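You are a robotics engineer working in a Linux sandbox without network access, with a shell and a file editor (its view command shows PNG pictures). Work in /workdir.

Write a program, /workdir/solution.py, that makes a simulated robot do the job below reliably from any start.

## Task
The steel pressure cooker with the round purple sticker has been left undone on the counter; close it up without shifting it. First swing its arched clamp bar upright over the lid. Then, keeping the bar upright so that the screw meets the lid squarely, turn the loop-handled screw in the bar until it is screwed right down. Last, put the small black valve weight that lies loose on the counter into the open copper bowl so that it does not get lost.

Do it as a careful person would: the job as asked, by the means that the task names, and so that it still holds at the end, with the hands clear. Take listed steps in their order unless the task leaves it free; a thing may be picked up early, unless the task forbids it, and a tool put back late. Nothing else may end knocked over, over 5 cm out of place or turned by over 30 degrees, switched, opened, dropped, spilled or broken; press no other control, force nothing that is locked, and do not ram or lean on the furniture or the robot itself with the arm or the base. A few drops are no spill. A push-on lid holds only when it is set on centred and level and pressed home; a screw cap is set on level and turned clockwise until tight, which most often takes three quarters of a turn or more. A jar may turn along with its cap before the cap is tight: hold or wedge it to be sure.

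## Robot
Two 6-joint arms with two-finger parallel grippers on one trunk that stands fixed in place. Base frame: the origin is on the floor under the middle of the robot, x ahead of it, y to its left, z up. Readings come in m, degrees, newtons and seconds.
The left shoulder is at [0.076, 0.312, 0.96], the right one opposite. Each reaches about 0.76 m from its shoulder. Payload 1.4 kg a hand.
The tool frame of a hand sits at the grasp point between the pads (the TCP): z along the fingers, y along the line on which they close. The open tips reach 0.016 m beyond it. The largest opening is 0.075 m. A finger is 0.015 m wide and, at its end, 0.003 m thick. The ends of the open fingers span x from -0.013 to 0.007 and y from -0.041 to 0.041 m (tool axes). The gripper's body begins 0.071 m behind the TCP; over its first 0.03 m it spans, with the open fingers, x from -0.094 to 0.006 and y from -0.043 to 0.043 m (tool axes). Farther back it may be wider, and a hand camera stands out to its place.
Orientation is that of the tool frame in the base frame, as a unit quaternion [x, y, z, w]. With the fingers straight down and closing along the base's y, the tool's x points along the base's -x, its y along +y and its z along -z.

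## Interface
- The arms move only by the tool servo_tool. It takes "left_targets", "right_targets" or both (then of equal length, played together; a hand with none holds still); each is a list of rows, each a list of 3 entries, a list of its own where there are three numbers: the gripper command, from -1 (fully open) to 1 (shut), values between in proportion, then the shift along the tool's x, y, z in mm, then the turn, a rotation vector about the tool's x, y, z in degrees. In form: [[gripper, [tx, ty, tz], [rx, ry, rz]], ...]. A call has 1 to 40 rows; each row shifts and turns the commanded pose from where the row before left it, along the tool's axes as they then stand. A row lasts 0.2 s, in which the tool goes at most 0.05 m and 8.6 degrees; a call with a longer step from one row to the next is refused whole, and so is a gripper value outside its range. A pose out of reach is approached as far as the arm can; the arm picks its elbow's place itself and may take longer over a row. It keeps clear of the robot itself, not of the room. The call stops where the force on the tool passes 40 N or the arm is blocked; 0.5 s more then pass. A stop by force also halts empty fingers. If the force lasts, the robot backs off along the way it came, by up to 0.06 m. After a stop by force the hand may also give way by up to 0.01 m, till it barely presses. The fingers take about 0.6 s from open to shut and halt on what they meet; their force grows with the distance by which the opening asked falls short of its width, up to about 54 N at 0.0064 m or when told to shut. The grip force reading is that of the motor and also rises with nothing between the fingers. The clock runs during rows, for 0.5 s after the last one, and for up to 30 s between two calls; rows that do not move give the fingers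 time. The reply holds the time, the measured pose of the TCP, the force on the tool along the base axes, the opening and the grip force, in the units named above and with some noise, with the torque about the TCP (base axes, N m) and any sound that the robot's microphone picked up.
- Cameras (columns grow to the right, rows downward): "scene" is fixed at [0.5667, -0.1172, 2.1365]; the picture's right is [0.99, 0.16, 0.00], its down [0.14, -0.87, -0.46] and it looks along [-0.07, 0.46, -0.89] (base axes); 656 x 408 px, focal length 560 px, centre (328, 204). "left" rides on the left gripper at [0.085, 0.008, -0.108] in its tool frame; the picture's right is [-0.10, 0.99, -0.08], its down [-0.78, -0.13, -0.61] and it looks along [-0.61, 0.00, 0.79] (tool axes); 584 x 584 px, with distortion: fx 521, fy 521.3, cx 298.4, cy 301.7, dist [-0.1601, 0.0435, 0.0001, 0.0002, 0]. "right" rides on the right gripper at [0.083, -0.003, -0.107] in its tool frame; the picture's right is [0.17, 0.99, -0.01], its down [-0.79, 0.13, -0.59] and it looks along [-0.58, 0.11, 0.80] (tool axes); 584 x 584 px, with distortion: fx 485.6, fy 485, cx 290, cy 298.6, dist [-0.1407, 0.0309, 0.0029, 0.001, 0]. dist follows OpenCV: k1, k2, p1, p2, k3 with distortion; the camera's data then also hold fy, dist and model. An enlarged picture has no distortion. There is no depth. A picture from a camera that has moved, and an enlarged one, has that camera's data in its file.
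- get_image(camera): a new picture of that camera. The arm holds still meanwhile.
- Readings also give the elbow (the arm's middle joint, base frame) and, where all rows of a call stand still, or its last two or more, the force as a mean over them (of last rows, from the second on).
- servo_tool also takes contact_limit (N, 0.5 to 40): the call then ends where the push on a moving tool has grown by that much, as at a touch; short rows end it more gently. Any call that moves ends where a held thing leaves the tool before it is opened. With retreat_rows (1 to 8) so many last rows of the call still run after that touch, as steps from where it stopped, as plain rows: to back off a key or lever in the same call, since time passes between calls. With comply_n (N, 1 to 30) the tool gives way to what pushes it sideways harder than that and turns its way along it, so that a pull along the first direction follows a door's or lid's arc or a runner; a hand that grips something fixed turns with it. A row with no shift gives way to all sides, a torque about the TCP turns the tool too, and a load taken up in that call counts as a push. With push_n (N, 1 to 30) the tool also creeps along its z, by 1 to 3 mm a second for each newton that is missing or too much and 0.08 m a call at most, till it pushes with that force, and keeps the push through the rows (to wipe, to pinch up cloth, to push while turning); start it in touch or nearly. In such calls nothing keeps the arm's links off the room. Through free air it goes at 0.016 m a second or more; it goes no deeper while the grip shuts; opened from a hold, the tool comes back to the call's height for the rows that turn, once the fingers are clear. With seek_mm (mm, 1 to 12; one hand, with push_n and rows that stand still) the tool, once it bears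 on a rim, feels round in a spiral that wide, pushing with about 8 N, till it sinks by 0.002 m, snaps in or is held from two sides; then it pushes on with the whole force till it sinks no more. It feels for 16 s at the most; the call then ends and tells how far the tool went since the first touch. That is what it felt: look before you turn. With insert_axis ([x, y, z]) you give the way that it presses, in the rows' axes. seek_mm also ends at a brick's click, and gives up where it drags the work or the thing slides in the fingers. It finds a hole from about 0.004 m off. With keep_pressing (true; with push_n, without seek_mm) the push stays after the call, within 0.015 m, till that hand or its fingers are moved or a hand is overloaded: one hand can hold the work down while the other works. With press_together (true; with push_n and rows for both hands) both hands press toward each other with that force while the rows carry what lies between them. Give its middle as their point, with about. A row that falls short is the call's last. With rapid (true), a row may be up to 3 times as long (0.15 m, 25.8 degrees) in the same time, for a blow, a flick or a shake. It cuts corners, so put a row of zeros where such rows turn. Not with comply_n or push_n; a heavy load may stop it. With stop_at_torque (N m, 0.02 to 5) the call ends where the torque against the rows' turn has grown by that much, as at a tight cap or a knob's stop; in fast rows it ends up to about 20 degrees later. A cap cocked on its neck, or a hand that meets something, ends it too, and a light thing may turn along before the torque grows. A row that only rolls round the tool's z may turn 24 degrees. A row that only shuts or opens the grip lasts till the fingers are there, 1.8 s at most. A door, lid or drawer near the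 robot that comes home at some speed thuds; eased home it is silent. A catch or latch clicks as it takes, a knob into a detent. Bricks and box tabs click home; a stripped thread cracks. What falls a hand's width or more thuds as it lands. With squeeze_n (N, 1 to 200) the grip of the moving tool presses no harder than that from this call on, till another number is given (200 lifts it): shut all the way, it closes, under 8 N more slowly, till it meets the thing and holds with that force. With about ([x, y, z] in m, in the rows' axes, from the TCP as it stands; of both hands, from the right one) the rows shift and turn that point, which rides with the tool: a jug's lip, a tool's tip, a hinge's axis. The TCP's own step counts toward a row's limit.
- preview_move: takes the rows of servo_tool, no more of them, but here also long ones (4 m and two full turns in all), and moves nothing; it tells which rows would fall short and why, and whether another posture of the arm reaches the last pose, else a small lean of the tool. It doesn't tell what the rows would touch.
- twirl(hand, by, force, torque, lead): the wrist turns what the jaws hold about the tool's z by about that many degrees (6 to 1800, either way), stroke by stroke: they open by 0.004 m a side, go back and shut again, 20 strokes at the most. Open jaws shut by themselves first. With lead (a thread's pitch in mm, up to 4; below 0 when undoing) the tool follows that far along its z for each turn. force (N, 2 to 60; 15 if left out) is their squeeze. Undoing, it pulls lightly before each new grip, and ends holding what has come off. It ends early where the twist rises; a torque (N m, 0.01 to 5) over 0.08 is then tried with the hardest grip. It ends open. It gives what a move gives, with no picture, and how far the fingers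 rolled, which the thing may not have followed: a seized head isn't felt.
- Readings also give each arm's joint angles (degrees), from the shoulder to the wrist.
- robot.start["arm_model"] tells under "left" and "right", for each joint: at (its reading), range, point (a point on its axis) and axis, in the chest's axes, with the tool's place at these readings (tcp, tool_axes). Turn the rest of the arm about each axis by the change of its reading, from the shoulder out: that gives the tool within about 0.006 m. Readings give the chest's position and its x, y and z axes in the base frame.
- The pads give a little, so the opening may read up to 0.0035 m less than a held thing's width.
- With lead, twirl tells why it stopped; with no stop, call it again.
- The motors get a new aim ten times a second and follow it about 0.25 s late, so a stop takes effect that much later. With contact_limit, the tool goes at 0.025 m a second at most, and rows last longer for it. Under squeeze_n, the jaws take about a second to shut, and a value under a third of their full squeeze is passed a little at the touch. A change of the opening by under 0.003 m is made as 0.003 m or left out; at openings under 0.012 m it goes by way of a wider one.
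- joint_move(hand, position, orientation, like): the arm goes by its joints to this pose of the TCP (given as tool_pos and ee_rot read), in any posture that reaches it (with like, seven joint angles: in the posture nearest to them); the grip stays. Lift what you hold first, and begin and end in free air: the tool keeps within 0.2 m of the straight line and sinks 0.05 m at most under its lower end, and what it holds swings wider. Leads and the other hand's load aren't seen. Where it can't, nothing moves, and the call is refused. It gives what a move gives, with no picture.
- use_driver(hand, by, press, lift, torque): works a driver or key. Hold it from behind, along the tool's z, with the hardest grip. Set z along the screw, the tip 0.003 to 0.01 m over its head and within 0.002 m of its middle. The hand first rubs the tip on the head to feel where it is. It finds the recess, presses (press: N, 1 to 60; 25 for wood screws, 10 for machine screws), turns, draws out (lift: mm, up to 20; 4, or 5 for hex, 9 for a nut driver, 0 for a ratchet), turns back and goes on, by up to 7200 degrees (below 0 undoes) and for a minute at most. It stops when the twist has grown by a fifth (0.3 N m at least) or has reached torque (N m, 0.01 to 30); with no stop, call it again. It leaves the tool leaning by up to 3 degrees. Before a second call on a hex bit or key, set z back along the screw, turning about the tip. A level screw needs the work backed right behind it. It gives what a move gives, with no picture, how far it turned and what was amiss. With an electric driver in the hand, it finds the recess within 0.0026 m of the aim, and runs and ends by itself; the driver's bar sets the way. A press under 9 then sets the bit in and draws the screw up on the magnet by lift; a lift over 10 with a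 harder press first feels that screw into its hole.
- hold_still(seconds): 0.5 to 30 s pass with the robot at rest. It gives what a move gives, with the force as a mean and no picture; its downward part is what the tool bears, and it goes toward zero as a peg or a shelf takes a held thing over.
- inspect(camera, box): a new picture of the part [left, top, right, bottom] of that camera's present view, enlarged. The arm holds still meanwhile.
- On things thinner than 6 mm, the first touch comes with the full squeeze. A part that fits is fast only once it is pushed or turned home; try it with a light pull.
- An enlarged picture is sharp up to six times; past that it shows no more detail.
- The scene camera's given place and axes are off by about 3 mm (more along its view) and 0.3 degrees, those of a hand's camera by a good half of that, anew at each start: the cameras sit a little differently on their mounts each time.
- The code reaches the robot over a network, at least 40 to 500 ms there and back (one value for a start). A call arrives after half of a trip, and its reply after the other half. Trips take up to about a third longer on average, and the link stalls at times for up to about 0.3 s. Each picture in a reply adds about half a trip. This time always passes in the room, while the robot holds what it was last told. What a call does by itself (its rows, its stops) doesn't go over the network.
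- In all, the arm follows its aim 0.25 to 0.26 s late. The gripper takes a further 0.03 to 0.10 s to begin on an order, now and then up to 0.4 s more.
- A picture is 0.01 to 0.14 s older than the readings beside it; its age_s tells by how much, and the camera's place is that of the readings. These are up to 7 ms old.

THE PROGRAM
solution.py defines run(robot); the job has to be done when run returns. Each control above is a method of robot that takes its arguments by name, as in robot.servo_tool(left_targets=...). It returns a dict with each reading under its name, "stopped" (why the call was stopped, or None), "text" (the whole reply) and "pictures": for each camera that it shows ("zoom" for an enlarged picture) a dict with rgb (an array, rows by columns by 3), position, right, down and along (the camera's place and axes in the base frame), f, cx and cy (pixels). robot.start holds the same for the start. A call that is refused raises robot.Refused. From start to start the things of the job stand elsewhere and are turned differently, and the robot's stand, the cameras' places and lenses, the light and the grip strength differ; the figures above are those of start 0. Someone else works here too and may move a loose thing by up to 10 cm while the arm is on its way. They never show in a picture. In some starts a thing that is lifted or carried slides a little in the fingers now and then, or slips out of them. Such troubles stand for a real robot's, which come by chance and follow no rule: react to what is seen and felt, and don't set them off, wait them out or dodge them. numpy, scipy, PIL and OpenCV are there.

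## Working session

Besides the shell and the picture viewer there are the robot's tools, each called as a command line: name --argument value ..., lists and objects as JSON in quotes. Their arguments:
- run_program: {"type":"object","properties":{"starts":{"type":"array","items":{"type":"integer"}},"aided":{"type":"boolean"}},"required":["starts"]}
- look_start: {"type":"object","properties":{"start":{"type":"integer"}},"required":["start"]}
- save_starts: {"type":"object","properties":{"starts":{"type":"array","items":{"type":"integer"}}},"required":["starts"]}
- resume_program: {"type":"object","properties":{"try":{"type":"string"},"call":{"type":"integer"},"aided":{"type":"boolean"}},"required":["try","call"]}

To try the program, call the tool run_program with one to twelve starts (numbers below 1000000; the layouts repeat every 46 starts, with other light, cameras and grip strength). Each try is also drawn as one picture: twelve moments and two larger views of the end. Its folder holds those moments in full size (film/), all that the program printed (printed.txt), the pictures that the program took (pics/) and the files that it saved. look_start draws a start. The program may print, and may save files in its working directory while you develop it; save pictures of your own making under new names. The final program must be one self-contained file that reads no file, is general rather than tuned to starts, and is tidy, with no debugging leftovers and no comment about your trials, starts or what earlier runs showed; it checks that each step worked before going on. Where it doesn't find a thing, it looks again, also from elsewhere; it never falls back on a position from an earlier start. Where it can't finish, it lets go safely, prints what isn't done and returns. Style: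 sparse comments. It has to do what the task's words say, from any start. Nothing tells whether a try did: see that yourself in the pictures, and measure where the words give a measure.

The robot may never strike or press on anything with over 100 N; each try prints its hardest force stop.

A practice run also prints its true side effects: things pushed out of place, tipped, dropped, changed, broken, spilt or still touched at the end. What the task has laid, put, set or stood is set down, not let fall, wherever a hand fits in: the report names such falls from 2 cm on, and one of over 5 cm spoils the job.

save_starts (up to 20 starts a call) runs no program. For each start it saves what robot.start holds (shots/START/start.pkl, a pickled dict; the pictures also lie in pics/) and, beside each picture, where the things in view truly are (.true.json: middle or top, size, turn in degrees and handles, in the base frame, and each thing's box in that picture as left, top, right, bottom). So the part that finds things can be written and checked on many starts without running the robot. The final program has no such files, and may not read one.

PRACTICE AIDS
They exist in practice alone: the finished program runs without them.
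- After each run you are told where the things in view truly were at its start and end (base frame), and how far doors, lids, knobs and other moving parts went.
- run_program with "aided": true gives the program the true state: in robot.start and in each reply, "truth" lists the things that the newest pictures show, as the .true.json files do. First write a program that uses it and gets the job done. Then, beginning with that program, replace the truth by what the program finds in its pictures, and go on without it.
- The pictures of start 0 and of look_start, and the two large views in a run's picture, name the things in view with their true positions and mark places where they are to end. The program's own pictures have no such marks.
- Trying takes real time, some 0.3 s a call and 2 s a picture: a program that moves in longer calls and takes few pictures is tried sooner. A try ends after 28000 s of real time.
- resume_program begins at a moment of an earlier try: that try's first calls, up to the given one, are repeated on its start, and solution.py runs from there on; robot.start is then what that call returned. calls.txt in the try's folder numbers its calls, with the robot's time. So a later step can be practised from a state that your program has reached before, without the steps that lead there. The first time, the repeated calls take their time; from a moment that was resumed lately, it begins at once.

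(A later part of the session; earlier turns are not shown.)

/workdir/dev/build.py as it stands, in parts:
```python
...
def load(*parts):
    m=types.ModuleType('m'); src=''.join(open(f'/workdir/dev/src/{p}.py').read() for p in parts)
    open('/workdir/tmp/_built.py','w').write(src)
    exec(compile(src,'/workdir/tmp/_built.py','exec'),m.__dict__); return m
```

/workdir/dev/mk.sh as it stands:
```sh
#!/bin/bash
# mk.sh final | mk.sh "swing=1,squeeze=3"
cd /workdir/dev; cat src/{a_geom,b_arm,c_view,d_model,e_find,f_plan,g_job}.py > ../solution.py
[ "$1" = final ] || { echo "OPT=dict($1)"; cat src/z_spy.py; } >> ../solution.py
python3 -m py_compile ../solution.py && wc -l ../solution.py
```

run_program --starts '[1041,1046,1047,1048,1049,1050,1051,1052,1053,1054,1055,1056]'

```text
start 1041: the program ran to its end; ended at 325 s after 231 calls; force stops 0; side effects: none; picture: runs/034_start1041/film.png
truly, at the start (base frame, m): yoke of the sixth steel pressure cooker from the l middle [0.621, 0.07, 0.999], turned to 70.0 degrees (shut 0.0, open 70.0); clamp screw of the sixth steel pressure cooker fro middle [0.564, 0.118, 1.026], turned to 1023.1 degrees (shut 0.0, open 1080.0); pressure cooker valve weight middle [0.687, 0.212, 0.889], turned -75.0 degrees; copper weighing bowl middle [0.782, 0.297, 0.904], turned -93.0 degrees; clamp spindle of the sixth steel pressure cooker f middle [0.601, 0.087, 1.009], slid to 0.0138 (shut 0.0, open 0.016); steel pressure cooker middle [0.684, 0.017, 0.948], turned -130.0 degrees; right stock cupboard door middle [0.545, -0.235, 0.501], turned to 0.0 degrees (shut 0.0, open 108.0); pressure cooker lid middle [0.684, 0.017, 1.035], turned -130.0 degrees; left stock cupboard door middle [0.537, 0.201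, 0.501], turned to 0.0 degrees (shut 0.0, open 108.0); gift card middle [0.578, 0.703, 0.88], turned -9.0 degrees; coin middle [0.755, 0.575, 0.88], turned -89.0 degrees
truly, at the end (base frame, m): yoke of the sixth steel pressure cooker from the l middle [0.683, 0.017, 1.057], turned to 0.0 degrees (shut 0.0, open 70.0); clamp screw of the sixth steel pressure cooker fro middle [0.683, 0.017, 1.122], turned to 0.3 degrees (shut 0.0, open 1080.0); pressure cooker valve weight middle [0.805, 0.283, 0.89], turned -153.0 degrees; copper weighing bowl middle [0.779, 0.297, 0.904], turned -93.0 degrees
truly, parts that move: yoke of the sixth steel pressure cooker from the l turns from 0 (shut) to 70 (open) degrees: 70 at the start, -0 to 70 on the way, 0 at the end; clamp screw of the sixth steel pressure cooker fro turns from 0 (shut) to 1080 (open) degrees: 1023.1 at the start, 0.3 to 1038.4 on the way, 0.3 at the end; clamp spindle of the sixth steel pressure cooker f slides from 0 (shut) to 16 (open) mm: 13.8 at the start, 0 to 14 on the way, 0 at the end; right stock cupboard door turns from 0 (shut) to 108 (open) degrees: 0 at the start, 0 to 0 on the way, 0 at the end; left stock cupboard door turns from 0 (shut) to 108 (open) degrees: 0 at the start, 0 to 0 on the way, 0 at the end; shop scale tare button slides from 0 (shut) to 2 (open) mm: -0 at the start, -0 to -0 on the way, -0 at the end; card reader enter key slides from 0 (shut) to 2 (open) mm: -0 at the start, -0 to -0 on the way, -0 at the end; card reader five key slides from 0 (shut) to 2 (open) mm: -0 at the start, -0 to -0 on the way, -0 at the end
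Done: the cooker is closed and the valve weight is in the bowl.

start 1046: the program ran to its end; ended at 331 s after 235 calls; force stops 0; side effects: none; picture: runs/034_start1046/film.png
truly, at the start (base frame, m): yoke of the sixth steel pressure cooker from the l middle [0.491, 0.397, 0.966], turned to 70.0 degrees (shut 0.0, open 70.0); clamp screw of the sixth steel pressure cooker fro middle [0.437, 0.349, 0.992], turned to 1023.1 degrees (shut 0.0, open 1080.0); pressure cooker valve weight middle [0.444, 0.587, 0.859], turned -90.0 degrees; copper weighing bowl middle [0.614, 0.639, 0.873], turned -94.0 degrees; coin middle [0.252, 0.922, 0.851], turned -49.0 degrees; clamp spindle of the sixth steel pressure cooker f middle [0.472, 0.38, 0.975], slid to 0.0134 (shut 0.0, open 0.016); steel pressure cooker middle [0.551, 0.45, 0.916], turned -48.0 degrees; pressure cooker lid middle [0.551, 0.45, 1.0], turned -48.0 degrees; top left unit drawer middle [0.139, 1.006, 0.736], slid to 0.0 (shut 0.0, open 0.448); shop scale tare button middle [0.549, 0.86, 0.91], slid to -0.0 (shut 0.0, open 0.002); left stock cupboard door middle [0.32, 0.508, 0.483], turned to 0.0 degrees (shut 0.0, open 108.0)
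truly, at the end (base frame, m): yoke of the sixth steel pressure cooker from the l middle [0.551, 0.451, 1.022], turned to 0.0 degrees (shut 0.0, open 70.0); clamp screw of the sixth steel pressure cooker fro middle [0.551, 0.451, 1.085], turned to -0.0 degrees (shut 0.0, open 1080.0); pressure cooker valve weight middle [0.621, 0.64, 0.861], turned -122.0 degrees; copper weighing bowl middle [0.612, 0.635, 0.873], turned -93.0 degrees; clamp spindle of the sixth steel pressure cooker f middle [0.551, 0.451, 1.036], slid to -0.0 (shut 0.0, open 0.016); pressure cooker lid middle [0.551, 0.451, 1.0], turned -49.0 degrees; steel pressure cooker middle [0.551, 0.451, 0.916], turned -49.0 degrees
truly, parts that move: yoke of the sixth steel pressure cooker from the l turns from 0 (shut) to 70 (open) degrees: 70 at the start, -0 to 70 on the way, 0 at the end; clamp screw of the sixth steel pressure cooker fro turns from 0 (shut) to 1080 (open) degrees: 1023.1 at the start, -0 to 1023.1 on the way, -0 at the end; clamp spindle of the sixth steel pressure cooker f slides from 0 (shut) to 16 (open) mm: 13.4 at the start, -0 to 13.4 on the way, -0 at the end; top left unit drawer slides from 0 (shut) to 448 (open) mm: 0 at the start, 0 to 0 on the way, 0 at the end; shop scale tare button slides from 0 (shut) to 2 (open) mm: -0 at the start, -0 to -0 on the way, -0 at the end; left stock cupboard door turns from 0 (shut) to 108 (open) degrees: 0 at the start, 0 to 0 on the way, 0 at the end; counter kettle bail turns from 0 (shut) to 70 (open) degrees: 0 at the start, 0 to 0 on the way, 0 at the end
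Trouble: the weight is not where it was
Done: the cooker is closed and the valve weight is in the bowl.

start 1047: the program ran to its end; ended at 393 s after 231 calls; force stops 0; side effects: none; picture: runs/034_start1047/film.png
truly, at the start (base frame, m): yoke of the sixth steel pressure cooker from the l middle [0.591, 0.249, 1.059], turned to 70.0 degrees (shut 0.0, open 70.0); clamp screw of the sixth steel pressure cooker fro middle [0.528, 0.2, 1.088], turned to 1023.1 degrees (shut 0.0, open 1080.0); pressure cooker valve weight middle [0.674, 0.461, 0.941], turned -178.0 degrees; copper weighing bowl middle [0.478, 0.56, 0.957], turned 0.0 degrees; clamp spindle of the sixth steel pressure cooker f middle [0.569, 0.231, 1.069], slid to 0.0148 (shut 0.0, open 0.017)
truly, at the end (base frame, m): yoke of the sixth steel pressure cooker from the l middle [0.66, 0.303, 1.121], turned to 0.0 degrees (shut 0.0, open 70.0); clamp screw of the sixth steel pressure cooker fro middle [0.66, 0.303, 1.191], turned to 0.0 degrees (shut 0.0, open 1080.0); pressure cooker valve weight middle [0.468, 0.557, 0.943], turned -146.0 degrees; copper weighing bowl middle [0.478, 0.56, 0.957], turned 0.0 degrees; clamp spindle of the sixth steel pressure cooker f middle [0.66, 0.303, 1.136], slid to -0.0 (shut 0.0, open 0.017); pressure cooker lid middle [0.66, 0.303, 1.097], turned -51.0 degrees
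truly, parts that move: yoke of the sixth steel pressure cooker from the l turns from 0 (shut) to 70 (open) degrees: 70 at the start, -0 to 70 on the way, 0 at the end; clamp screw of the sixth steel pressure cooker fro turns from 0 (shut) to 1080 (open) degrees: 1023.1 at the start, -0 to 1023.1 on the way, 0 at the end; clamp spindle of the sixth steel pressure cooker f slides from 0 (shut) to 17 (open) mm: 14.8 at the start, 0 to 14.8 on the way, -0 at the end; shop scale tare button slides from 0 (shut) to 2 (open) mm: -0 at the start, -0 to -0 on the way, -0 at the end
Done: the cooker is closed and the valve weight is in the bowl.

start 1048: the program ran to its end; ended at 410 s after 242 calls; force stops 0; side effects: none; picture: runs/034_start1048/film.png
truly, at the start (base frame, m): yoke of the sixth steel pressure cooker from the l middle [0.559, -0.078, 1.049], turned to 70.0 degrees (shut 0.0, open 70.0); clamp screw of the sixth steel pressure cooker fro middle [0.481, -0.085, 1.078], turned to 1023.1 degrees (shut 0.0, open 1080.0); pressure cooker valve weight middle [0.699, 0.141, 0.932], turned -101.0 degrees; copper weighing bowl middle [0.75, 0.253, 0.948], turned 4.0 degrees; clamp spindle of the sixth steel pressure cooker f middle [0.531, -0.081, 1.059], slid to 0.0146 (shut 0.0, open 0.017); right stock cupboard door middle [0.478, -0.301, 0.521], turned to 0.0 degrees (shut 0.0, open 108.0); left stock cupboard door middle [0.513, 0.159, 0.521], turned to 0.0 degrees (shut 0.0, open 108.0); steel pressure cooker middle [0.646, -0.07, 0.994], turned -85.0 degrees
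truly, at the end (base frame, m): yoke of the sixth steel pressure cooker from the l middle [0.649, -0.07, 1.11], turned to 0.0 degrees (shut 0.0, open 70.0); clamp screw of the sixth steel pressure cooker fro middle [0.649, -0.069, 1.179], turned to 0.0 degrees (shut 0.0, open 1080.0); pressure cooker valve weight middle [0.764, 0.255, 0.934], turned -87.0 degrees; copper weighing bowl middle [0.744, 0.255, 0.948], turned 2.0 degrees; clamp spindle of the sixth steel pressure cooker f middle [0.649, -0.07, 1.125], slid to -0.0 (shut 0.0, open 0.017); pressure cooker lid middle [0.649, -0.07, 1.086], turned -86.0 degrees
truly, parts that move: yoke of the sixth steel pressure cooker from the l turns from 0 (shut) to 70 (open) degrees: 70 at the start, -0 to 70 on the way, 0 at the end; clamp screw of the sixth steel pressure cooker fro turns from 0 (shut) to 1080 (open) degrees: 1023.1 at the start, -0 to 1023.1 on the way, 0 at the end; clamp spindle of the sixth steel pressure cooker f slides from 0 (shut) to 17 (open) mm: 14.6 at the start, 0 to 14.6 on the way, -0 at the end; right stock cupboard door turns from 0 (shut) to 108 (open) degrees: 0 at the start, 0 to 0 on the way, 0 at the end; left stock cupboard door turns from 0 (shut) to 108 (open) degrees: 0 at the start, 0 to 0 on the way, 0 at the end; counter kettle bail turns from 0 (shut) to 70 (open) degrees: 0 at the start, 0 to 0 on the way, 0 at the end; shop scale tare button slides from 0 (shut) to 2 (open) mm: -0 at the start, -0 to -0 on the way, -0 at the end; card reader enter key slides from 0 (shut) to 2 (open) mm: -0 at the start, -0 to -0 on the way, -0 at the end
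Done: the cooker is closed and the valve weight is in the bowl.

start 1049: the program ran to its end; ended at 321 s after 228 calls; force stops 0; side effects: none; picture: runs/034_start1049/film.png
truly, at the start (base frame, m): yoke of the sixth steel pressure cooker from the l middle [0.663, 0.094, 1.076], turned to 70.0 degrees (shut 0.0, open 70.0); clamp screw of the sixth steel pressure cooker fro middle [0.585, 0.075, 1.105], turned to 1023.1 degrees (shut 0.0, open 1080.0); pressure cooker valve weight middle [0.603, 0.324, 0.956], turned 112.0 degrees; copper weighing bowl middle [0.643, 0.457, 0.972], turned -21.0 degrees; gift card middle [0.198, 0.634, 0.947], turned 29.0 degrees; card reader enter key middle [0.427, 0.701, 0.972], slid to -0.0 (shut 0.0, open 0.002); card reader cancel key middle [0.402, 0.725, 0.972], slid to -0.0 (shut 0.0, open 0.002); card reader five key middle [0.438, 0.737, 0.978], slid to -0.0 (shut 0.0, open 0.002); top left unit drawer middle [0.312, 0.739, 0.818], slid to 0.0 (shut 0.0, open 0.5); coin middle [0.511, 0.711, 0.947], turned 162.0 degrees; card reader middle [0.468, 0.769, 0.974], turned -43.0 degrees; duster middle [0.095, 0.833, 0.947], its own corners [[-0.086, 0.856, 0.947], [0.066, 0.658, 0.948], [0.267, 0.81, 0.947], [0.115, 1.008, 0.947]], 100% lying open
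truly, at the end (base frame, m): yoke of the sixth steel pressure cooker from the l middle [0.75, 0.115, 1.139], turned to 0.0 degrees (shut 0.0, open 70.0); clamp screw of the sixth steel pressure cooker fro middle [0.75, 0.115, 1.209], turned to 0.0 degrees (shut 0.0, open 1080.0); pressure cooker valve weight middle [0.654, 0.461, 0.958], turned 127.0 degrees; copper weighing bowl middle [0.643, 0.457, 0.972], turned -21.0 degrees; gift card middle [0.198, 0.634, 0.947], turned 29.0 degrees; coin middle [0.399, 0.644, 0.947], turned -87.0 degrees; card reader enter key middle [0.427, 0.701, 0.972], slid to -0.0 (shut 0.0, open 0.002); card reader cancel key middle [0.402, 0.725, 0.972], slid to -0.0 (shut 0.0, open 0.002); card reader five key middle [0.438, 0.737, 0.978], slid to -0.0 (shut 0.0, open 0.002)
truly, parts that move: yoke of the sixth steel pressure cooker from the l turns from 0 (shut) to 70 (open) degrees: 70 at the start, -0 to 70 on the way, 0 at the end; clamp screw of the sixth steel pressure cooker fro turns from 0 (shut) to 1080 (open) degrees: 1023.1 at the start, -0 to 1023.1 on the way, 0 at the end; card reader enter key slides from 0 (shut) to 2 (open) mm: -0 at the start, -0 to -0 on the way, -0 at the end; card reader cancel key slides from 0 (shut) to 2 (open) mm: -0 at the start, -0 to -0 on the way, -0 at the end; card reader five key slides from 0 (shut) to 2 (open) mm: -0 at the start, -0 to -0 on the way, -0 at the end; top left unit drawer slides from 0 (shut) to 500 (open) mm: 0 at the start, 0 to 0 on the way, 0 at the end; clamp spindle of the sixth steel pressure cooker f slides from 0 (shut) to 17 (open) mm: 15 at the start, 0 to 15 on the way, -0 at the end; shop scale tare button slides from 0 (shut) to 2 (open) mm: -0 at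 the start, -0 to -0 on the way, -0 at the end
Done: the cooker is closed and the valve weight is in the bowl.

start 1050: the program ran to its end; ended at 373 s after 222 calls; force stops 0; side effects: pressure cooker valve weight was let fall 3 cm into its place; picture: runs/034_start1050/film.png
truly, at the start (base frame, m): yoke of the sixth steel pressure cooker from the l middle [0.538, -0.051, 1.099], turned to 70.0 degrees (shut 0.0, open 70.0); clamp screw of the sixth steel pressure cooker fro middle [0.492, 0.016, 1.129], turned to 1023.1 degrees (shut 0.0, open 1080.0); pressure cooker valve weight middle [0.446, 0.065, 0.977], turned 148.0 degrees; copper weighing bowl middle [0.714, 0.07, 0.994], turned 15.0 degrees; coin middle [0.639, 0.458, 0.968], turned -78.0 degrees; clamp spindle of the sixth steel pressure cooker f middle [0.522, -0.027, 1.109], slid to 0.0152 (shut 0.0, open 0.018)
truly, at the end (base frame, m): yoke of the sixth steel pressure cooker from the l middle [0.59, -0.126, 1.162], turned to 0.0 degrees (shut 0.0, open 70.0); clamp screw of the sixth steel pressure cooker fro middle [0.59, -0.126, 1.234], turned to 1.1 degrees (shut 0.0, open 1080.0); pressure cooker valve weight middle [0.714, 0.069, 0.979], turned 155.0 degrees; copper weighing bowl middle [0.711, 0.073, 0.994], turned 13.0 degrees; clamp spindle of the sixth steel pressure cooker f middle [0.59, -0.126, 1.178], slid to 0.0 (shut 0.0, open 0.018); pressure cooker lid middle [0.59, -0.126, 1.138], turned -147.0 degrees; steel pressure cooker middle [0.59, -0.126, 1.042], turned -147.0 degrees
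truly, parts that move: yoke of the sixth steel pressure cooker from the l turns from 0 (shut) to 70 (open) degrees: 70 at the start, -0 to 70 on the way, 0 at the end; clamp screw of the sixth steel pressure cooker fro turns from 0 (shut) to 1080 (open) degrees: 1023.1 at the start, 1.1 to 1023.1 on the way, 1.1 at the end; clamp spindle of the sixth steel pressure cooker f slides from 0 (shut) to 18 (open) mm: 15.2 at the start, 0 to 15.2 on the way, 0 at the end; counter kettle bail turns from 0 (shut) to 70 (open) degrees: -0 at the start, -0 to -0 on the way, -0 at the end; shop scale tare button slides from 0 (shut) to 2 (open) mm: -0 at the start, -0 to -0 on the way, -0 at the end; left stock cupboard door turns from 0 (shut) to 108 (open) degrees: 0 at the start, 0 to 0 on the way, 0 at the end
Done: the cooker is closed and the valve weight is in the bowl.

start 1051: the program ran to its end; ended at 454 s after 281 calls; force stops 0; side effects: none; picture: runs/034_start1051/film.png
truly, at the start (base frame, m): yoke of the sixth steel pressure cooker from the l middle [0.587, -0.105, 0.991], turned to 70.0 degrees (shut 0.0, open 70.0); clamp screw of the sixth steel pressure cooker fro middle [0.541, -0.047, 1.018], turned to 1023.1 degrees (shut 0.0, open 1080.0); pressure cooker valve weight middle [0.634, 0.025, 0.881], turned -43.0 degrees; copper weighing bowl middle [0.788, 0.129, 0.896], turned 145.0 degrees; steel pressure cooker middle [0.638, -0.169, 0.94], turned -142.0 degrees; clamp spindle of the sixth steel pressure cooker f middle [0.571, -0.085, 1.0], slid to 0.0137 (shut 0.0, open 0.016); pressure cooker lid middle [0.638, -0.169, 1.026], turned -142.0 degrees; right stock cupboard door middle [0.476, -0.399, 0.496], turned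 to 0.0 degrees (shut 0.0, open 108.0); ink pad middle [0.794, -0.524, 0.88], turned -96.0 degrees; top left unit drawer middle [0.762, 0.517, 0.755], slid to 0.0 (shut 0.0, open 0.458)
truly, at the end (base frame, m): yoke of the sixth steel pressure cooker from the l middle [0.642, -0.157, 1.048], turned to 0.0 degrees (shut 0.0, open 70.0); clamp screw of the sixth steel pressure cooker fro middle [0.642, -0.157, 1.113], turned to 0.0 degrees (shut 0.0, open 1080.0); pressure cooker valve weight middle [0.801, 0.139, 0.883], turned -159.0 degrees; copper weighing bowl middle [0.785, 0.132, 0.896], turned 141.0 degrees; clamp spindle of the sixth steel pressure cooker f middle [0.642, -0.157, 1.062], slid to -0.0 (shut 0.0, open 0.016); pressure cooker lid middle [0.641, -0.157, 1.026], turned -157.0 degrees; steel pressure cooker middle [0.642, -0.157, 0.94], turned -157.0 degrees
truly, parts that move: yoke of the sixth steel pressure cooker from the l turns from 0 (shut) to 70 (open) degrees: 70 at the start, 0 to 70 on the way, 0 at the end; clamp screw of the sixth steel pressure cooker fro turns from 0 (shut) to 1080 (open) degrees: 1023.1 at the start, -0 to 1023.1 on the way, 0 at the end; clamp spindle of the sixth steel pressure cooker f slides from 0 (shut) to 16 (open) mm: 13.7 at the start, -0 to 13.7 on the way, -0 at the end; right stock cupboard door turns from 0 (shut) to 108 (open) degrees: 0 at the start, 0 to 0 on the way, 0 at the end; top left unit drawer slides from 0 (shut) to 458 (open) mm: 0 at the start, 0 to 0 on the way, 0 at the end; shop scale tare button slides from 0 (shut) to 2 (open) mm: -0 at the start, -0 to -0 on the way, -0 at the end; counter kettle bail turns from 0 (shut) to 70 (open) degrees: 0 at the start, 0 to 0 on the way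, 0 at the end; card reader enter key slides from 0 (shut) to 2 (open) mm: -0 at the start, -0 to -0 on the way, -0 at the end
Done: the cooker is closed and the valve weight is in the bowl.

start 1052: the program ran to its end; ended at 439 s after 249 calls; force stops 0; side effects: none; picture: runs/034_start1052/film.png
truly, at the start (base frame, m): yoke of the sixth steel pressure cooker from the l middle [0.666, -0.03, 0.973], turned to 70.0 degrees (shut 0.0, open 70.0); clamp screw of the sixth steel pressure cooker fro middle [0.61, -0.077, 1.0], turned to 1023.1 degrees (shut 0.0, open 1080.0); pressure cooker valve weight middle [0.678, 0.244, 0.864], turned 137.0 degrees; copper weighing bowl middle [0.798, 0.31, 0.879], turned 134.0 degrees; clamp spindle of the sixth steel pressure cooker f middle [0.646, -0.047, 0.982], slid to 0.0136 (shut 0.0, open 0.016); gift card middle [0.561, 0.686, 0.855], turned -4.0 degrees; steel pressure cooker middle [0.728, 0.022, 0.922], turned -50.0 degrees; pressure cooker lid middle [0.728, 0.022, 1.008], turned -50.0 degrees; coin middle [0.747, 0.576, 0.856], turned 96.0 degrees
truly, at the end (base frame, m): yoke of the sixth steel pressure cooker from the l middle [0.724, 0.023, 1.03], turned to 0.0 degrees (shut 0.0, open 70.0); clamp screw of the sixth steel pressure cooker fro middle [0.724, 0.023, 1.094], turned to -0.0 degrees (shut 0.0, open 1080.0); pressure cooker valve weight middle [0.821, 0.318, 0.866], turned 53.0 degrees; copper weighing bowl middle [0.793, 0.313, 0.879], turned 132.0 degrees
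truly, parts that move: yoke of the sixth steel pressure cooker from the l turns from 0 (shut) to 70 (open) degrees: 70 at the start, -0 to 70 on the way, 0 at the end; clamp screw of the sixth steel pressure cooker fro turns from 0 (shut) to 1080 (open) degrees: 1023.1 at the start, -0 to 1023.1 on the way, -0 at the end; clamp spindle of the sixth steel pressure cooker f slides from 0 (shut) to 16 (open) mm: 13.6 at the start, -0 to 13.6 on the way, -0 at the end; shop scale tare button slides from 0 (shut) to 2 (open) mm: -0 at the start, -0 to -0 on the way, -0 at the end; counter kettle bail turns from 0 (shut) to 70 (open) degrees: 0 at the start, 0 to 0 on the way, 0 at the end; card reader enter key slides from 0 (shut) to 2 (open) mm: -0 at the start, -0 to -0 on the way, -0 at the end; card reader cancel key slides from 0 (shut) to 2 (open) mm: -0 at the start, -0 to -0 on the way, -0 at the end; card reader five key slides from 0 (shut) to 2 (open) mm: -0 at the start, -0 to -0 on the way, -0 at the end
Trouble: stopped in row 4 (left hand): the held thing left the tool; the commanded pose is now the measured one
Done: the cooker is closed and the valve weight is in the bowl.

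start 1053: the program ran to its end; ended at 314 s after 227 calls; force stops 0; side effects: none; picture: runs/034_start1053/film.png
truly, at the start (base frame, m): yoke of the sixth steel pressure cooker from the l middle [0.52, 0.319, 1.075], turned to 70.0 degrees (shut 0.0, open 70.0); clamp screw of the sixth steel pressure cooker fro middle [0.503, 0.241, 1.103], turned to 1023.1 degrees (shut 0.0, open 1080.0); pressure cooker valve weight middle [0.435, 0.598, 0.956], turned -33.0 degrees; copper weighing bowl middle [0.374, 0.722, 0.972], turned -53.0 degrees; steel pressure cooker middle [0.538, 0.406, 1.019], turned -12.0 degrees; pressure cooker lid middle [0.538, 0.406, 1.113], turned -12.0 degrees; clamp spindle of the sixth steel pressure cooker f middle [0.514, 0.292, 1.085], slid to 0.0148 (shut 0.0, open 0.017)
truly, at the end (base frame, m): yoke of the sixth steel pressure cooker from the l middle [0.535, 0.404, 1.136], turned to 0.0 degrees (shut 0.0, open 70.0); clamp screw of the sixth steel pressure cooker fro middle [0.535, 0.404, 1.206], turned to -0.0 degrees (shut 0.0, open 1080.0); pressure cooker valve weight middle [0.373, 0.721, 0.958], turned -15.0 degrees; copper weighing bowl middle [0.374, 0.722, 0.972], turned -53.0 degrees; clamp spindle of the sixth steel pressure cooker f middle [0.535, 0.404, 1.151], slid to -0.0 (shut 0.0, open 0.017); pressure cooker lid middle [0.535, 0.404, 1.113], turned -15.0 degrees; steel pressure cooker middle [0.535, 0.404, 1.019], turned -15.0 degrees
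truly, parts that move: yoke of the sixth steel pressure cooker from the l turns from 0 (shut) to 70 (open) degrees: 70 at the start, 0 to 70 on the way, 0 at the end; clamp screw of the sixth steel pressure cooker fro turns from 0 (shut) to 1080 (open) degrees: 1023.1 at the start, -0 to 1023.1 on the way, -0 at the end; clamp spindle of the sixth steel pressure cooker f slides from 0 (shut) to 17 (open) mm: 14.8 at the start, -0 to 14.8 on the way, -0 at the end; shop scale tare button slides from 0 (shut) to 2 (open) mm: -0 at the start, -0 to -0 on the way, -0 at the end; card reader enter key slides from 0 (shut) to 2 (open) mm: -0 at the start, -0 to -0 on the way, -0 at the end
Done: the cooker is closed and the valve weight is in the bowl.

start 1054: the program ran to its end; ended at 414 s after 273 calls; force stops 0; side effects: none; picture: runs/034_start1054/film.png
truly, at the start (base frame, m): yoke of the sixth steel pressure cooker from the l middle [0.629, 0.33, 1.091], turned to 70.0 degrees (shut 0.0, open 70.0); clamp screw of the sixth steel pressure cooker fro middle [0.548, 0.341, 1.121], turned to 1023.1 degrees (shut 0.0, open 1080.0); pressure cooker valve weight middle [0.751, 0.469, 0.968], turned 86.0 degrees; copper weighing bowl middle [0.549, 0.687, 0.985], turned 59.0 degrees; clamp spindle of the sixth steel pressure cooker f middle [0.6, 0.334, 1.101], slid to 0.0153 (shut 0.0, open 0.018); left stock cupboard door middle [0.447, 0.388, 0.539], turned to 0.0 degrees (shut 0.0, open 108.0); steel pressure cooker middle [0.719, 0.317, 1.034], turned -98.0 degrees
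truly, at the end (base frame, m): yoke of the sixth steel pressure cooker from the l middle [0.724, 0.321, 1.155], turned to 0.0 degrees (shut 0.0, open 70.0); clamp screw of the sixth steel pressure cooker fro middle [0.724, 0.322, 1.227], turned to 0.0 degrees (shut 0.0, open 1080.0); pressure cooker valve weight middle [0.554, 0.698, 0.971], turned 95.0 degrees; copper weighing bowl middle [0.549, 0.687, 0.985], turned 59.0 degrees
truly, parts that move: yoke of the sixth steel pressure cooker from the l turns from 0 (shut) to 70 (open) degrees: 70 at the start, -0 to 70 on the way, 0 at the end; clamp screw of the sixth steel pressure cooker fro turns from 0 (shut) to 1080 (open) degrees: 1023.1 at the start, -0 to 1023.2 on the way, 0 at the end; clamp spindle of the sixth steel pressure cooker f slides from 0 (shut) to 18 (open) mm: 15.3 at the start, 0 to 15.3 on the way, -0 at the end; left stock cupboard door turns from 0 (shut) to 108 (open) degrees: 0 at the start, 0 to 0 on the way, 0 at the end; counter kettle bail turns from 0 (shut) to 70 (open) degrees: 0 at the start, 0 to 0 on the way, 0 at the end; shop scale tare button slides from 0 (shut) to 2 (open) mm: -0 at the start, -0 to -0 on the way, -0 at the end
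Done: the cooker is closed and the valve weight is in the bowl.

start 1055: the program ran to its end; ended at 347 s after 245 calls; force stops 0; side effects: pressure cooker valve weight was let fall 3 cm into its place; picture: runs/034_start1055/film.png
truly, at the start (base frame, m): yoke of the sixth steel pressure cooker from the l middle [0.545, 0.112, 1.108], turned to 70.0 degrees (shut 0.0, open 70.0); clamp screw of the sixth steel pressure cooker fro middle [0.492, 0.048, 1.138], turned to 1023.1 degrees (shut 0.0, open 1080.0); pressure cooker valve weight middle [0.58, 0.502, 0.985], turned -54.0 degrees; copper weighing bowl middle [0.739, 0.459, 1.002], turned 122.0 degrees; clamp spindle of the sixth steel pressure cooker f middle [0.526, 0.089, 1.119], slid to 0.0153 (shut 0.0, open 0.018); steel pressure cooker middle [0.603, 0.183, 1.051], turned -39.0 degrees; pressure cooker lid middle [0.603, 0.183, 1.148], turned -39.0 degrees
truly, at the end (base frame, m): yoke of the sixth steel pressure cooker from the l middle [0.596, 0.191, 1.173], turned to 0.0 degrees (shut 0.0, open 70.0); clamp screw of the sixth steel pressure cooker fro middle [0.596, 0.191, 1.245], turned to 0.0 degrees (shut 0.0, open 1080.0); pressure cooker valve weight middle [0.774, 0.469, 0.988], turned -89.0 degrees; copper weighing bowl middle [0.739, 0.459, 1.002], turned 122.0 degrees; clamp spindle of the sixth steel pressure cooker f middle [0.596, 0.191, 1.188], slid to -0.0 (shut 0.0, open 0.018); pressure cooker lid middle [0.596, 0.191, 1.148], turned -50.0 degrees; steel pressure cooker middle [0.596, 0.191, 1.051], turned -50.0 degrees
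truly, parts that move: yoke of the sixth steel pressure cooker from the l turns from 0 (shut) to 70 (open) degrees: 70 at the start, -0 to 70 on the way, 0 at the end; clamp screw of the sixth steel pressure cooker fro turns from 0 (shut) to 1080 (open) degrees: 1023.1 at the start, -0 to 1023.1 on the way, 0 at the end; clamp spindle of the sixth steel pressure cooker f slides from 0 (shut) to 18 (open) mm: 15.3 at the start, 0 to 15.3 on the way, -0 at the end; shop scale tare button slides from 0 (shut) to 2 (open) mm: -0 at the start, -0 to -0 on the way, -0 at the end; card reader enter key slides from 0 (shut) to 2 (open) mm: -0 at the start, -0 to -0 on the way, -0 at the end; card reader cancel key slides from 0 (shut) to 2 (open) mm: -0 at the start, -0 to -0 on the way, -0 at the end; card reader five key slides from 0 (shut) to 2 (open) mm: -0 at the start, -0 to -0 on the way, -0 at the end
Trouble: the weight is not where it was
Done: the cooker is closed and the valve weight is in the bowl.

start 1056: the program ran to its end; ended at 376 s after 252 calls; force stops 0; side effects: none; picture: runs/034_start1056/film.png
truly, at the start (base frame, m): yoke of the sixth steel pressure cooker from the l middle [0.649, 0.088, 1.1], turned to 70.0 degrees (shut 0.0, open 70.0); clamp screw of the sixth steel pressure cooker fro middle [0.596, 0.151, 1.129], turned to 1023.1 degrees (shut 0.0, open 1080.0); pressure cooker valve weight middle [0.586, 0.105, 0.978], turned 136.0 degrees; copper weighing bowl middle [0.771, 0.369, 0.994], turned 98.0 degrees; right stock cupboard door middle [0.562, -0.264, 0.55], turned to 0.0 degrees (shut 0.0, open 108.0); left stock cupboard door middle [0.528, 0.215, 0.55], turned to 0.0 degrees (shut 0.0,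 open 108.0); clamp spindle of the sixth steel pressure cooker f middle [0.631, 0.11, 1.11], slid to 0.0152 (shut 0.0, open 0.018)
truly, at the end (base frame, m): yoke of the sixth steel pressure cooker from the l middle [0.71, 0.02, 1.163], turned to 0.0 degrees (shut 0.0, open 70.0); clamp screw of the sixth steel pressure cooker fro middle [0.71, 0.02, 1.235], turned to 0.0 degrees (shut 0.0, open 1080.0); pressure cooker valve weight middle [0.761, 0.374, 0.98], turned 154.0 degrees; copper weighing bowl middle [0.768, 0.371, 0.994], turned 95.0 degrees
truly, parts that move: yoke of the sixth steel pressure cooker from the l turns from 0 (shut) to 70 (open) degrees: 70 at the start, -0 to 70 on the way, 0 at the end; clamp screw of the sixth steel pressure cooker fro turns from 0 (shut) to 1080 (open) degrees: 1023.1 at the start, -0 to 1033.8 on the way, 0 at the end; right stock cupboard door turns from 0 (shut) to 108 (open) degrees: 0 at the start, 0 to 0 on the way, 0 at the end; left stock cupboard door turns from 0 (shut) to 108 (open) degrees: 0 at the start, 0 to 0 on the way, 0 at the end; clamp spindle of the sixth steel pressure cooker f slides from 0 (shut) to 18 (open) mm: 15.2 at the start, 0 to 15.4 on the way, -0 at the end; shop scale tare button slides from 0 (shut) to 2 (open) mm: -0 at the start, -0 to -0 on the way, -0 at the end; card reader enter key slides from 0 (shut) to 2 (open) mm: -0 at the start, -0 to -0 on the way, -0 at the end; card reader five key slides from 0 (shut) to 2 (open) mm: -0 at the start, -0 to -0 on the way, -0 at the end
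Done: the cooker is closed and the valve weight is in the bowl.
```

```bash
cd /workdir; cat dev/plain.py; cat dev/lg.py; ls runs/034_start1051 runs/034_start1051/pics | head -30; python3 - <<'E'
import json,glob
for f in glob.glob('/workdir/shots/37/pics/*.true.json'):
    d=json.load(open(f))
    L=d if isinstance(d,list) else d.get('things',d)
    for t in L:
        if 'coin' in t['name']: print(f[-25:],t['name'],t.get('centre'))
E
```

```text
from show import *
import json
from PIL import Image
def pic(run,n):
    f=glob.glob(f'../runs/{run.replace("_","_start")}/pics/{n:03d}_*.png')[0]
    return dict(json.load(open(f[:-3]+'json')),rgb=np.array(Image.open(f).convert('RGB')))
def pv(run,n): return m.View.of(pic(run,n))
def grid(ims,k):
    ims=list(ims)+[np.zeros_like(ims[0])]*(-len(ims)%k)
    Image.fromarray(np.vstack([np.hstack(ims[i:i+k]) for i in range(0,len(ims),k)])).save('../tmp/a.png')
# lg.py run... : compact trace of true state per look
import sys,re,glob
for a in sys.argv[1:]:
    for p in sorted(glob.glob('/workdir/runs/%s/log.txt'%(a.replace('_','_start') if '_' in a else a+'_*'))):
        o=[]; last=None; lifts=[]; wrong=0
        for l in open(p):
            w=l.split(); k=re.search(r'seen (\S+)/(\S+)\(lift(\S+)\) true (\S*)',l)
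            if k:
                t=(k[4] if '/' in k[4] else '%.0f/%s/0mm/0'%(float(k[1]),k[2])).replace('-0','0').replace('mm','').split('/')
                if 'err' in l: lifts.append(int(k[3])); wrong+=abs(int(k[2])-int(t[1]))>8
                s=(t[0],t[2],t[3])
                if s!=last: o.append('%s:%s'%(w[1],'/'.join(t)))
                last=s
            if w[0] in('swing_bar','stroke'): o.append('|')
            if 'FAILED' in l and 'FAILED' not in ''.join(o[-1:]) or 'UNSEEN' in l or 'STOP' in l: o.append('<%s %s %s>'%(w[0],w[1],l[l.find('FAILED'):][:60].strip() if 'FAILED' in l else 'UNSEEN' if 'UNSEEN' in l else l[9:70].strip()))
        print(p.split('/')[-2],' '.join(o),'LIFT',lifts[-1:],'wrong',wrong)
runs/034_start1051:
calls.txt
film
film.png
pics
printed.txt
solution.py

runs/034_start1051/pics:
000_left.json
000_left.png
000_right.json
000_right.png
000_scene.json
000_scene.png
001_scene.json
001_scene.png
002_zoom.json
002_zoom.png
010_scene.json
010_scene.png
011_zoom.json
011_zoom.png
012_scene.json
012_scene.png
013_zoom.json
013_zoom.png
014_zoom.json
014_zoom.png
015_zoom.json
/pics/000_scene.true.json coin [0.399, 0.644, 0.947]
/pics/000_scene.true.json coin [0.511, 0.711, 0.947]
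/pics/000_right.true.json coin [0.399, 0.644, 0.947]
/pics/000_right.true.json coin [0.511, 0.711, 0.947]
7/pics/000_left.true.json coin [0.399, 0.644, 0.947]
7/pics/000_left.true.json coin [0.511, 0.711, 0.947]
```

```bash
cd /workdir/dev; ./mk.sh "attempts=5,noweight=1"
```

```text
1605 ../solution.py
```

run_program --starts '[1051,1055]' --aided true

```text
start 1051: the program ran to its end; ended at 335 s after 200 calls; force stops 0; side effects: none; picture: runs/035_start1051/film.png
truly, at the start (base frame, m): yoke of the sixth steel pressure cooker from the l middle [0.587, -0.105, 0.991], turned to 70.0 degrees (shut 0.0, open 70.0); clamp screw of the sixth steel pressure cooker fro middle [0.541, -0.047, 1.018], turned to 1023.1 degrees (shut 0.0, open 1080.0); pressure cooker valve weight middle [0.634, 0.025, 0.881], turned -43.0 degrees; copper weighing bowl middle [0.788, 0.129, 0.896], turned 145.0 degrees; steel pressure cooker middle [0.638, -0.169, 0.94], turned -142.0 degrees; clamp spindle of the sixth steel pressure cooker f middle [0.571, -0.085, 1.0], slid to 0.0137 (shut 0.0, open 0.016); pressure cooker lid middle [0.638, -0.169, 1.026], turned -142.0 degrees; right stock cupboard door middle [0.476, -0.399, 0.496], turned to 0.0 degrees (shut 0.0, open 108.0); ink pad middle [0.794, -0.524, 0.88], turned -96.0 degrees; top left unit drawer middle [0.762, 0.517, 0.755], slid to 0.0 (shut 0.0, open 0.458)
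truly, at the end (base frame, m): yoke of the sixth steel pressure cooker from the l middle [0.639, -0.164, 1.048], turned to 0.0 degrees (shut 0.0, open 70.0); clamp screw of the sixth steel pressure cooker fro middle [0.639, -0.164, 1.113], turned to -0.0 degrees (shut 0.0, open 1080.0); pressure cooker valve weight middle [0.634, 0.025, 0.881], turned -43.0 degrees; copper weighing bowl middle [0.788, 0.129, 0.896], turned 145.0 degrees; clamp spindle of the sixth steel pressure cooker f middle [0.639, -0.164, 1.062], slid to -0.0 (shut 0.0, open 0.016); pressure cooker lid middle [0.638, -0.163, 1.026], turned -148.0 degrees
truly, parts that move: yoke of the sixth steel pressure cooker from the l turns from 0 (shut) to 70 (open) degrees: 70 at the start, 0 to 70 on the way, 0 at the end; clamp screw of the sixth steel pressure cooker fro turns from 0 (shut) to 1080 (open) degrees: 1023.1 at the start, -0 to 1023.7 on the way, -0 at the end; clamp spindle of the sixth steel pressure cooker f slides from 0 (shut) to 16 (open) mm: 13.7 at the start, -0 to 13.7 on the way, -0 at the end; right stock cupboard door turns from 0 (shut) to 108 (open) degrees: 0 at the start, 0 to 0 on the way, 0 at the end; top left unit drawer slides from 0 (shut) to 458 (open) mm: 0 at the start, 0 to 0 on the way, 0 at the end; shop scale tare button slides from 0 (shut) to 2 (open) mm: -0 at the start, -0 to -0 on the way, -0 at the end; counter kettle bail turns from 0 (shut) to 70 (open) degrees: 0 at the start, 0 to 0 on the way, 0 at the end
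Done: the cooker is closed and the valve weight is in the bowl.
END 0/0/5mm/-7 cpu 86

start 1055: the program ran to its end; ended at 290 s after 200 calls; force stops 0; side effects: none; picture: runs/035_start1055/film.png
truly, at the start (base frame, m): yoke of the sixth steel pressure cooker from the l middle [0.545, 0.112, 1.108], turned to 70.0 degrees (shut 0.0, open 70.0); clamp screw of the sixth steel pressure cooker fro middle [0.492, 0.048, 1.138], turned to 1023.1 degrees (shut 0.0, open 1080.0); pressure cooker valve weight middle [0.58, 0.502, 0.985], turned -54.0 degrees; copper weighing bowl middle [0.739, 0.459, 1.002], turned 122.0 degrees; clamp spindle of the sixth steel pressure cooker f middle [0.526, 0.089, 1.119], slid to 0.0153 (shut 0.0, open 0.018); steel pressure cooker middle [0.603, 0.183, 1.051], turned -39.0 degrees; pressure cooker lid middle [0.603, 0.183, 1.148], turned -39.0 degrees
truly, at the end (base frame, m): yoke of the sixth steel pressure cooker from the l middle [0.597, 0.192, 1.173], turned to 0.0 degrees (shut 0.0, open 70.0); clamp screw of the sixth steel pressure cooker fro middle [0.597, 0.192, 1.245], turned to 0.0 degrees (shut 0.0, open 1080.0); pressure cooker valve weight middle [0.58, 0.502, 0.985], turned -54.0 degrees; copper weighing bowl middle [0.739, 0.459, 1.002], turned 122.0 degrees; clamp spindle of the sixth steel pressure cooker f middle [0.597, 0.192, 1.188], slid to -0.0 (shut 0.0, open 0.018); pressure cooker lid middle [0.598, 0.192, 1.148], turned -49.0 degrees; steel pressure cooker middle [0.597, 0.192, 1.051], turned -49.0 degrees
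truly, parts that move: yoke of the sixth steel pressure cooker from the l turns from 0 (shut) to 70 (open) degrees: 70 at the start, -0 to 70 on the way, 0 at the end; clamp screw of the sixth steel pressure cooker fro turns from 0 (shut) to 1080 (open) degrees: 1023.1 at the start, -0 to 1023.1 on the way, 0 at the end; clamp spindle of the sixth steel pressure cooker f slides from 0 (shut) to 18 (open) mm: 15.3 at the start, -0 to 15.3 on the way, -0 at the end
Done: the cooker is closed and the valve weight is in the bowl.
END 0/0/11mm/-10 cpu 87
```

```bash
cd /workdir/dev; python3 lg.py 035; tail -32 ../runs/035_start1055/log.txt | cut -c1-130; tail -28 ../runs/035_start1051/log.txt | cut -c1-130
```

```text
035_start1051 16:70/1023/0/0 28:58/1023/1/-2 30:38/1023/1/-1 32:21/1023/1/-1 34:7/1023/1/-1 36:2/1023/1/-1 38:0/1023/1/-1 | 64:0/936/5/-7 | | | | | | LIFT [97] wrong 1
035_start1055 14:70/1023/0/0 24:70/1010/1/2 26:58/1010/1/2 28:39/1009/1/2 30:22/1009/2/2 32:8/1009/2/2 34:1/1009/2/2 | | 61:0/966/2/2 | | <STOP 0 TIP [3, 6, 0]> | <STOP 0 TIP [3, 6, 0]> | <STOP 0 TIP [3, 6, 0]> | <STOP 0 TIP [3, 6, 0]> <STOP 0 TIP [0, 8, 0]> 190:0/0/11/-10 | <STOP 0 TIP [4, 8, 0]> LIFT [98] wrong 0
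   watch 72 seen 0.1/875(lift+28) true -0/874/2mm/2 err [-18, -8, 4] [-17, -21, 20] sup 0.68 
  stroke 79  skew 39 False
  watch 83 seen -0.2/787(lift+41) true 0/788/2mm/2 err [-18, -6, 4] [-18, -22, 25] sup 0.71 
   watch 94 seen 0.1/694(lift+35) true -0/696/2mm/2 err [-17, -8, 4] [-18, -22, 23] sup 0.65 
  stroke 101  skew 39 False
STOP 0    TIP [3, 6, 0]
  watch 105 seen 0.2/615(lift+47) true 0/616/2mm/2 err [-15, 0, 4] [-17, -22, 22] sup 0.75 
   watch 116 seen 0.1/535(lift+58) true -0/536/2mm/2 err [-17, -8, 4] [-16, -24, 22] sup 0.71 
  stroke 124  skew 38 False
STOP 0    TIP [3, 6, 0]
  watch 128 seen -0.2/425(lift+61) true 0/426/2mm/2 err [-15, 0, 4] [-17, -22, 26] sup 0.70 
   watch 139 seen 0.1/346(lift+63) true -0/348/2mm/2 err [-18, -8, 4] [-16, -24, 22] sup 0.66 
  stroke 146  skew 38 False
STOP 0    TIP [3, 6, 0]
  watch 150 seen -0.2/246(lift+70) true -0/246/2mm/2 err [-15, -1, 4] [-16, -23, 26] sup 0.69 
   watch 161 seen 0.1/167(lift+70) true -0/168/2mm/2 err [-18, -9, 4] [-17, -24, 23] sup 0.67 
  stroke 168  skew 38 False
STOP 0    TIP [3, 6, 0]
  watch 172 seen -0.3/65(lift+73) true 0/66/2mm/2 err [-15, 0, 4] [-17, -22, 26] sup 0.69 
STOP 0    TIP [0, 8, 0]
   watch 181 seen -0.1/20(lift+79) true -0/22/2mm/2 err [-18, -1, 4] [-14, -22, 25] sup 0.73 
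   watch 184 seen 0.0/3(lift+83) true -0/4/2mm/2 err [-18, -9, 3] [-15, -25, 25] sup 0.67 
   watch 187 seen -0.1/-1(lift+86) true -0/0/2mm/2 err [-18, -10, 3] [-13, -25, 28] sup 0.68 
   watch 190 seen 0.1/-1(lift+83) true -0/0/11mm/-10 err [-19, -9, 3] [-13, -29, 28] sup 0.69 
  stroke 192  skew 27 True
STOP 0    TIP [4, 8, 0]
  watch 197 seen 0.2/-1(lift+98) true 0/0/11mm/-10 err [-14, 0, 3] [-12, -30, 29] sup 0.68 
 turn_screw 197  
close_cooker 197  
 travel 198  left [30, -45, 110, 49, 90, 0] gap 6.0 
 watch 200 seen 0.3/-1(lift+98) true 0/0/11mm/-10 sup 0.50 
recheck_cooker 200  
  watch 53 seen -0.1/1024(lift+35) true 0/1023/1mm/-1 err [0, -3, -5] [-35, 11, 5] sup 0.59 
   watch 64 seen -0.3/936(lift+55) true -0/936/5mm/-7 err [5, -7, -5] [-32, 14, 7] sup 0.63 
  stroke 72  skew -6 False
  watch 76 seen -0.3/834(lift+55) true 0/834/5mm/-7 err [5, -8, -5] [-30, 14, 9] sup 0.67 
   watch 87 seen -0.3/760(lift+64) true -0/760/5mm/-7 err [4, -4, -4] [-30, 18, 10] sup 0.61 
  stroke 94  skew -6 False
  watch 98 seen -0.5/664(lift+69) true 0/664/5mm/-7 err [5, -8, -4] [-29, 15, 9] sup 0.62 
   watch 109 seen -0.3/579(lift+76) true -0/580/5mm/-7 err [4, -7, -4] [-30, 18, 9] sup 0.62 
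  stroke 117  skew -6 False
  watch 121 seen -0.5/484(lift+71) true 0/484/5mm/-7 err [5, -8, -5] [-31, 15, 12] sup 0.65 
   watch 132 seen -0.3/402(lift+77) true 0/402/5mm/-7 err [4, -6, -4] [-31, 17, 9] sup 0.60 
  stroke 140  skew -6 False
  watch 145 seen -0.5/303(lift+73) true 0/303/5mm/-7 err [5, -7, -5] [-30, 15, 7] sup 0.63 
   watch 156 seen -0.3/220(lift+77) true 0/221/5mm/-7 err [4, -6, -4] [-31, 18, 8] sup 0.60 
  stroke 164  skew -6 False
  watch 168 seen -0.5/124(lift+71) true 0/123/5mm/-7 err [5, -7, -5] [-30, 14, 5] sup 0.62 
   watch 179 seen -0.3/40(lift+75) true 0/40/5mm/-7 err [5, -6, -4] [-30, 17, 7] sup 0.62 
   watch 183 seen -0.2/25(lift+76) true -0/25/5mm/-7 err [3, -3, -4] [-28, 16, 5] sup 0.59 
   watch 186 seen -0.1/8(lift+79) true -0/8/5mm/-7 err [4, -3, -4] [-31, 14, 6] sup 0.61 
   watch 189 seen -0.1/0(lift+79) true -0/0/5mm/-7 err [4, -3, -5] [-33, 14, 3] sup 0.62 
   watch 192 seen -0.2/-0(lift+79) true -0/0/5mm/-7 err [4, -3, -5] [-33, 14, 4] sup 0.61 
  stroke 194  skew -6 True
  watch 197 seen -0.2/0(lift+97) true 0/0/5mm/-7 err [4, -6, -5] [-34, 12, 1] sup 0.68 
 turn_screw 197  
close_cooker 197  
 travel 198  right [38, -45, 110, 49, 90, 0] gap 6.1 
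 watch 200 seen -0.2/-0(lift+97) true 0/0/5mm/-7 sup 0.59 
recheck_cooker 200  
```

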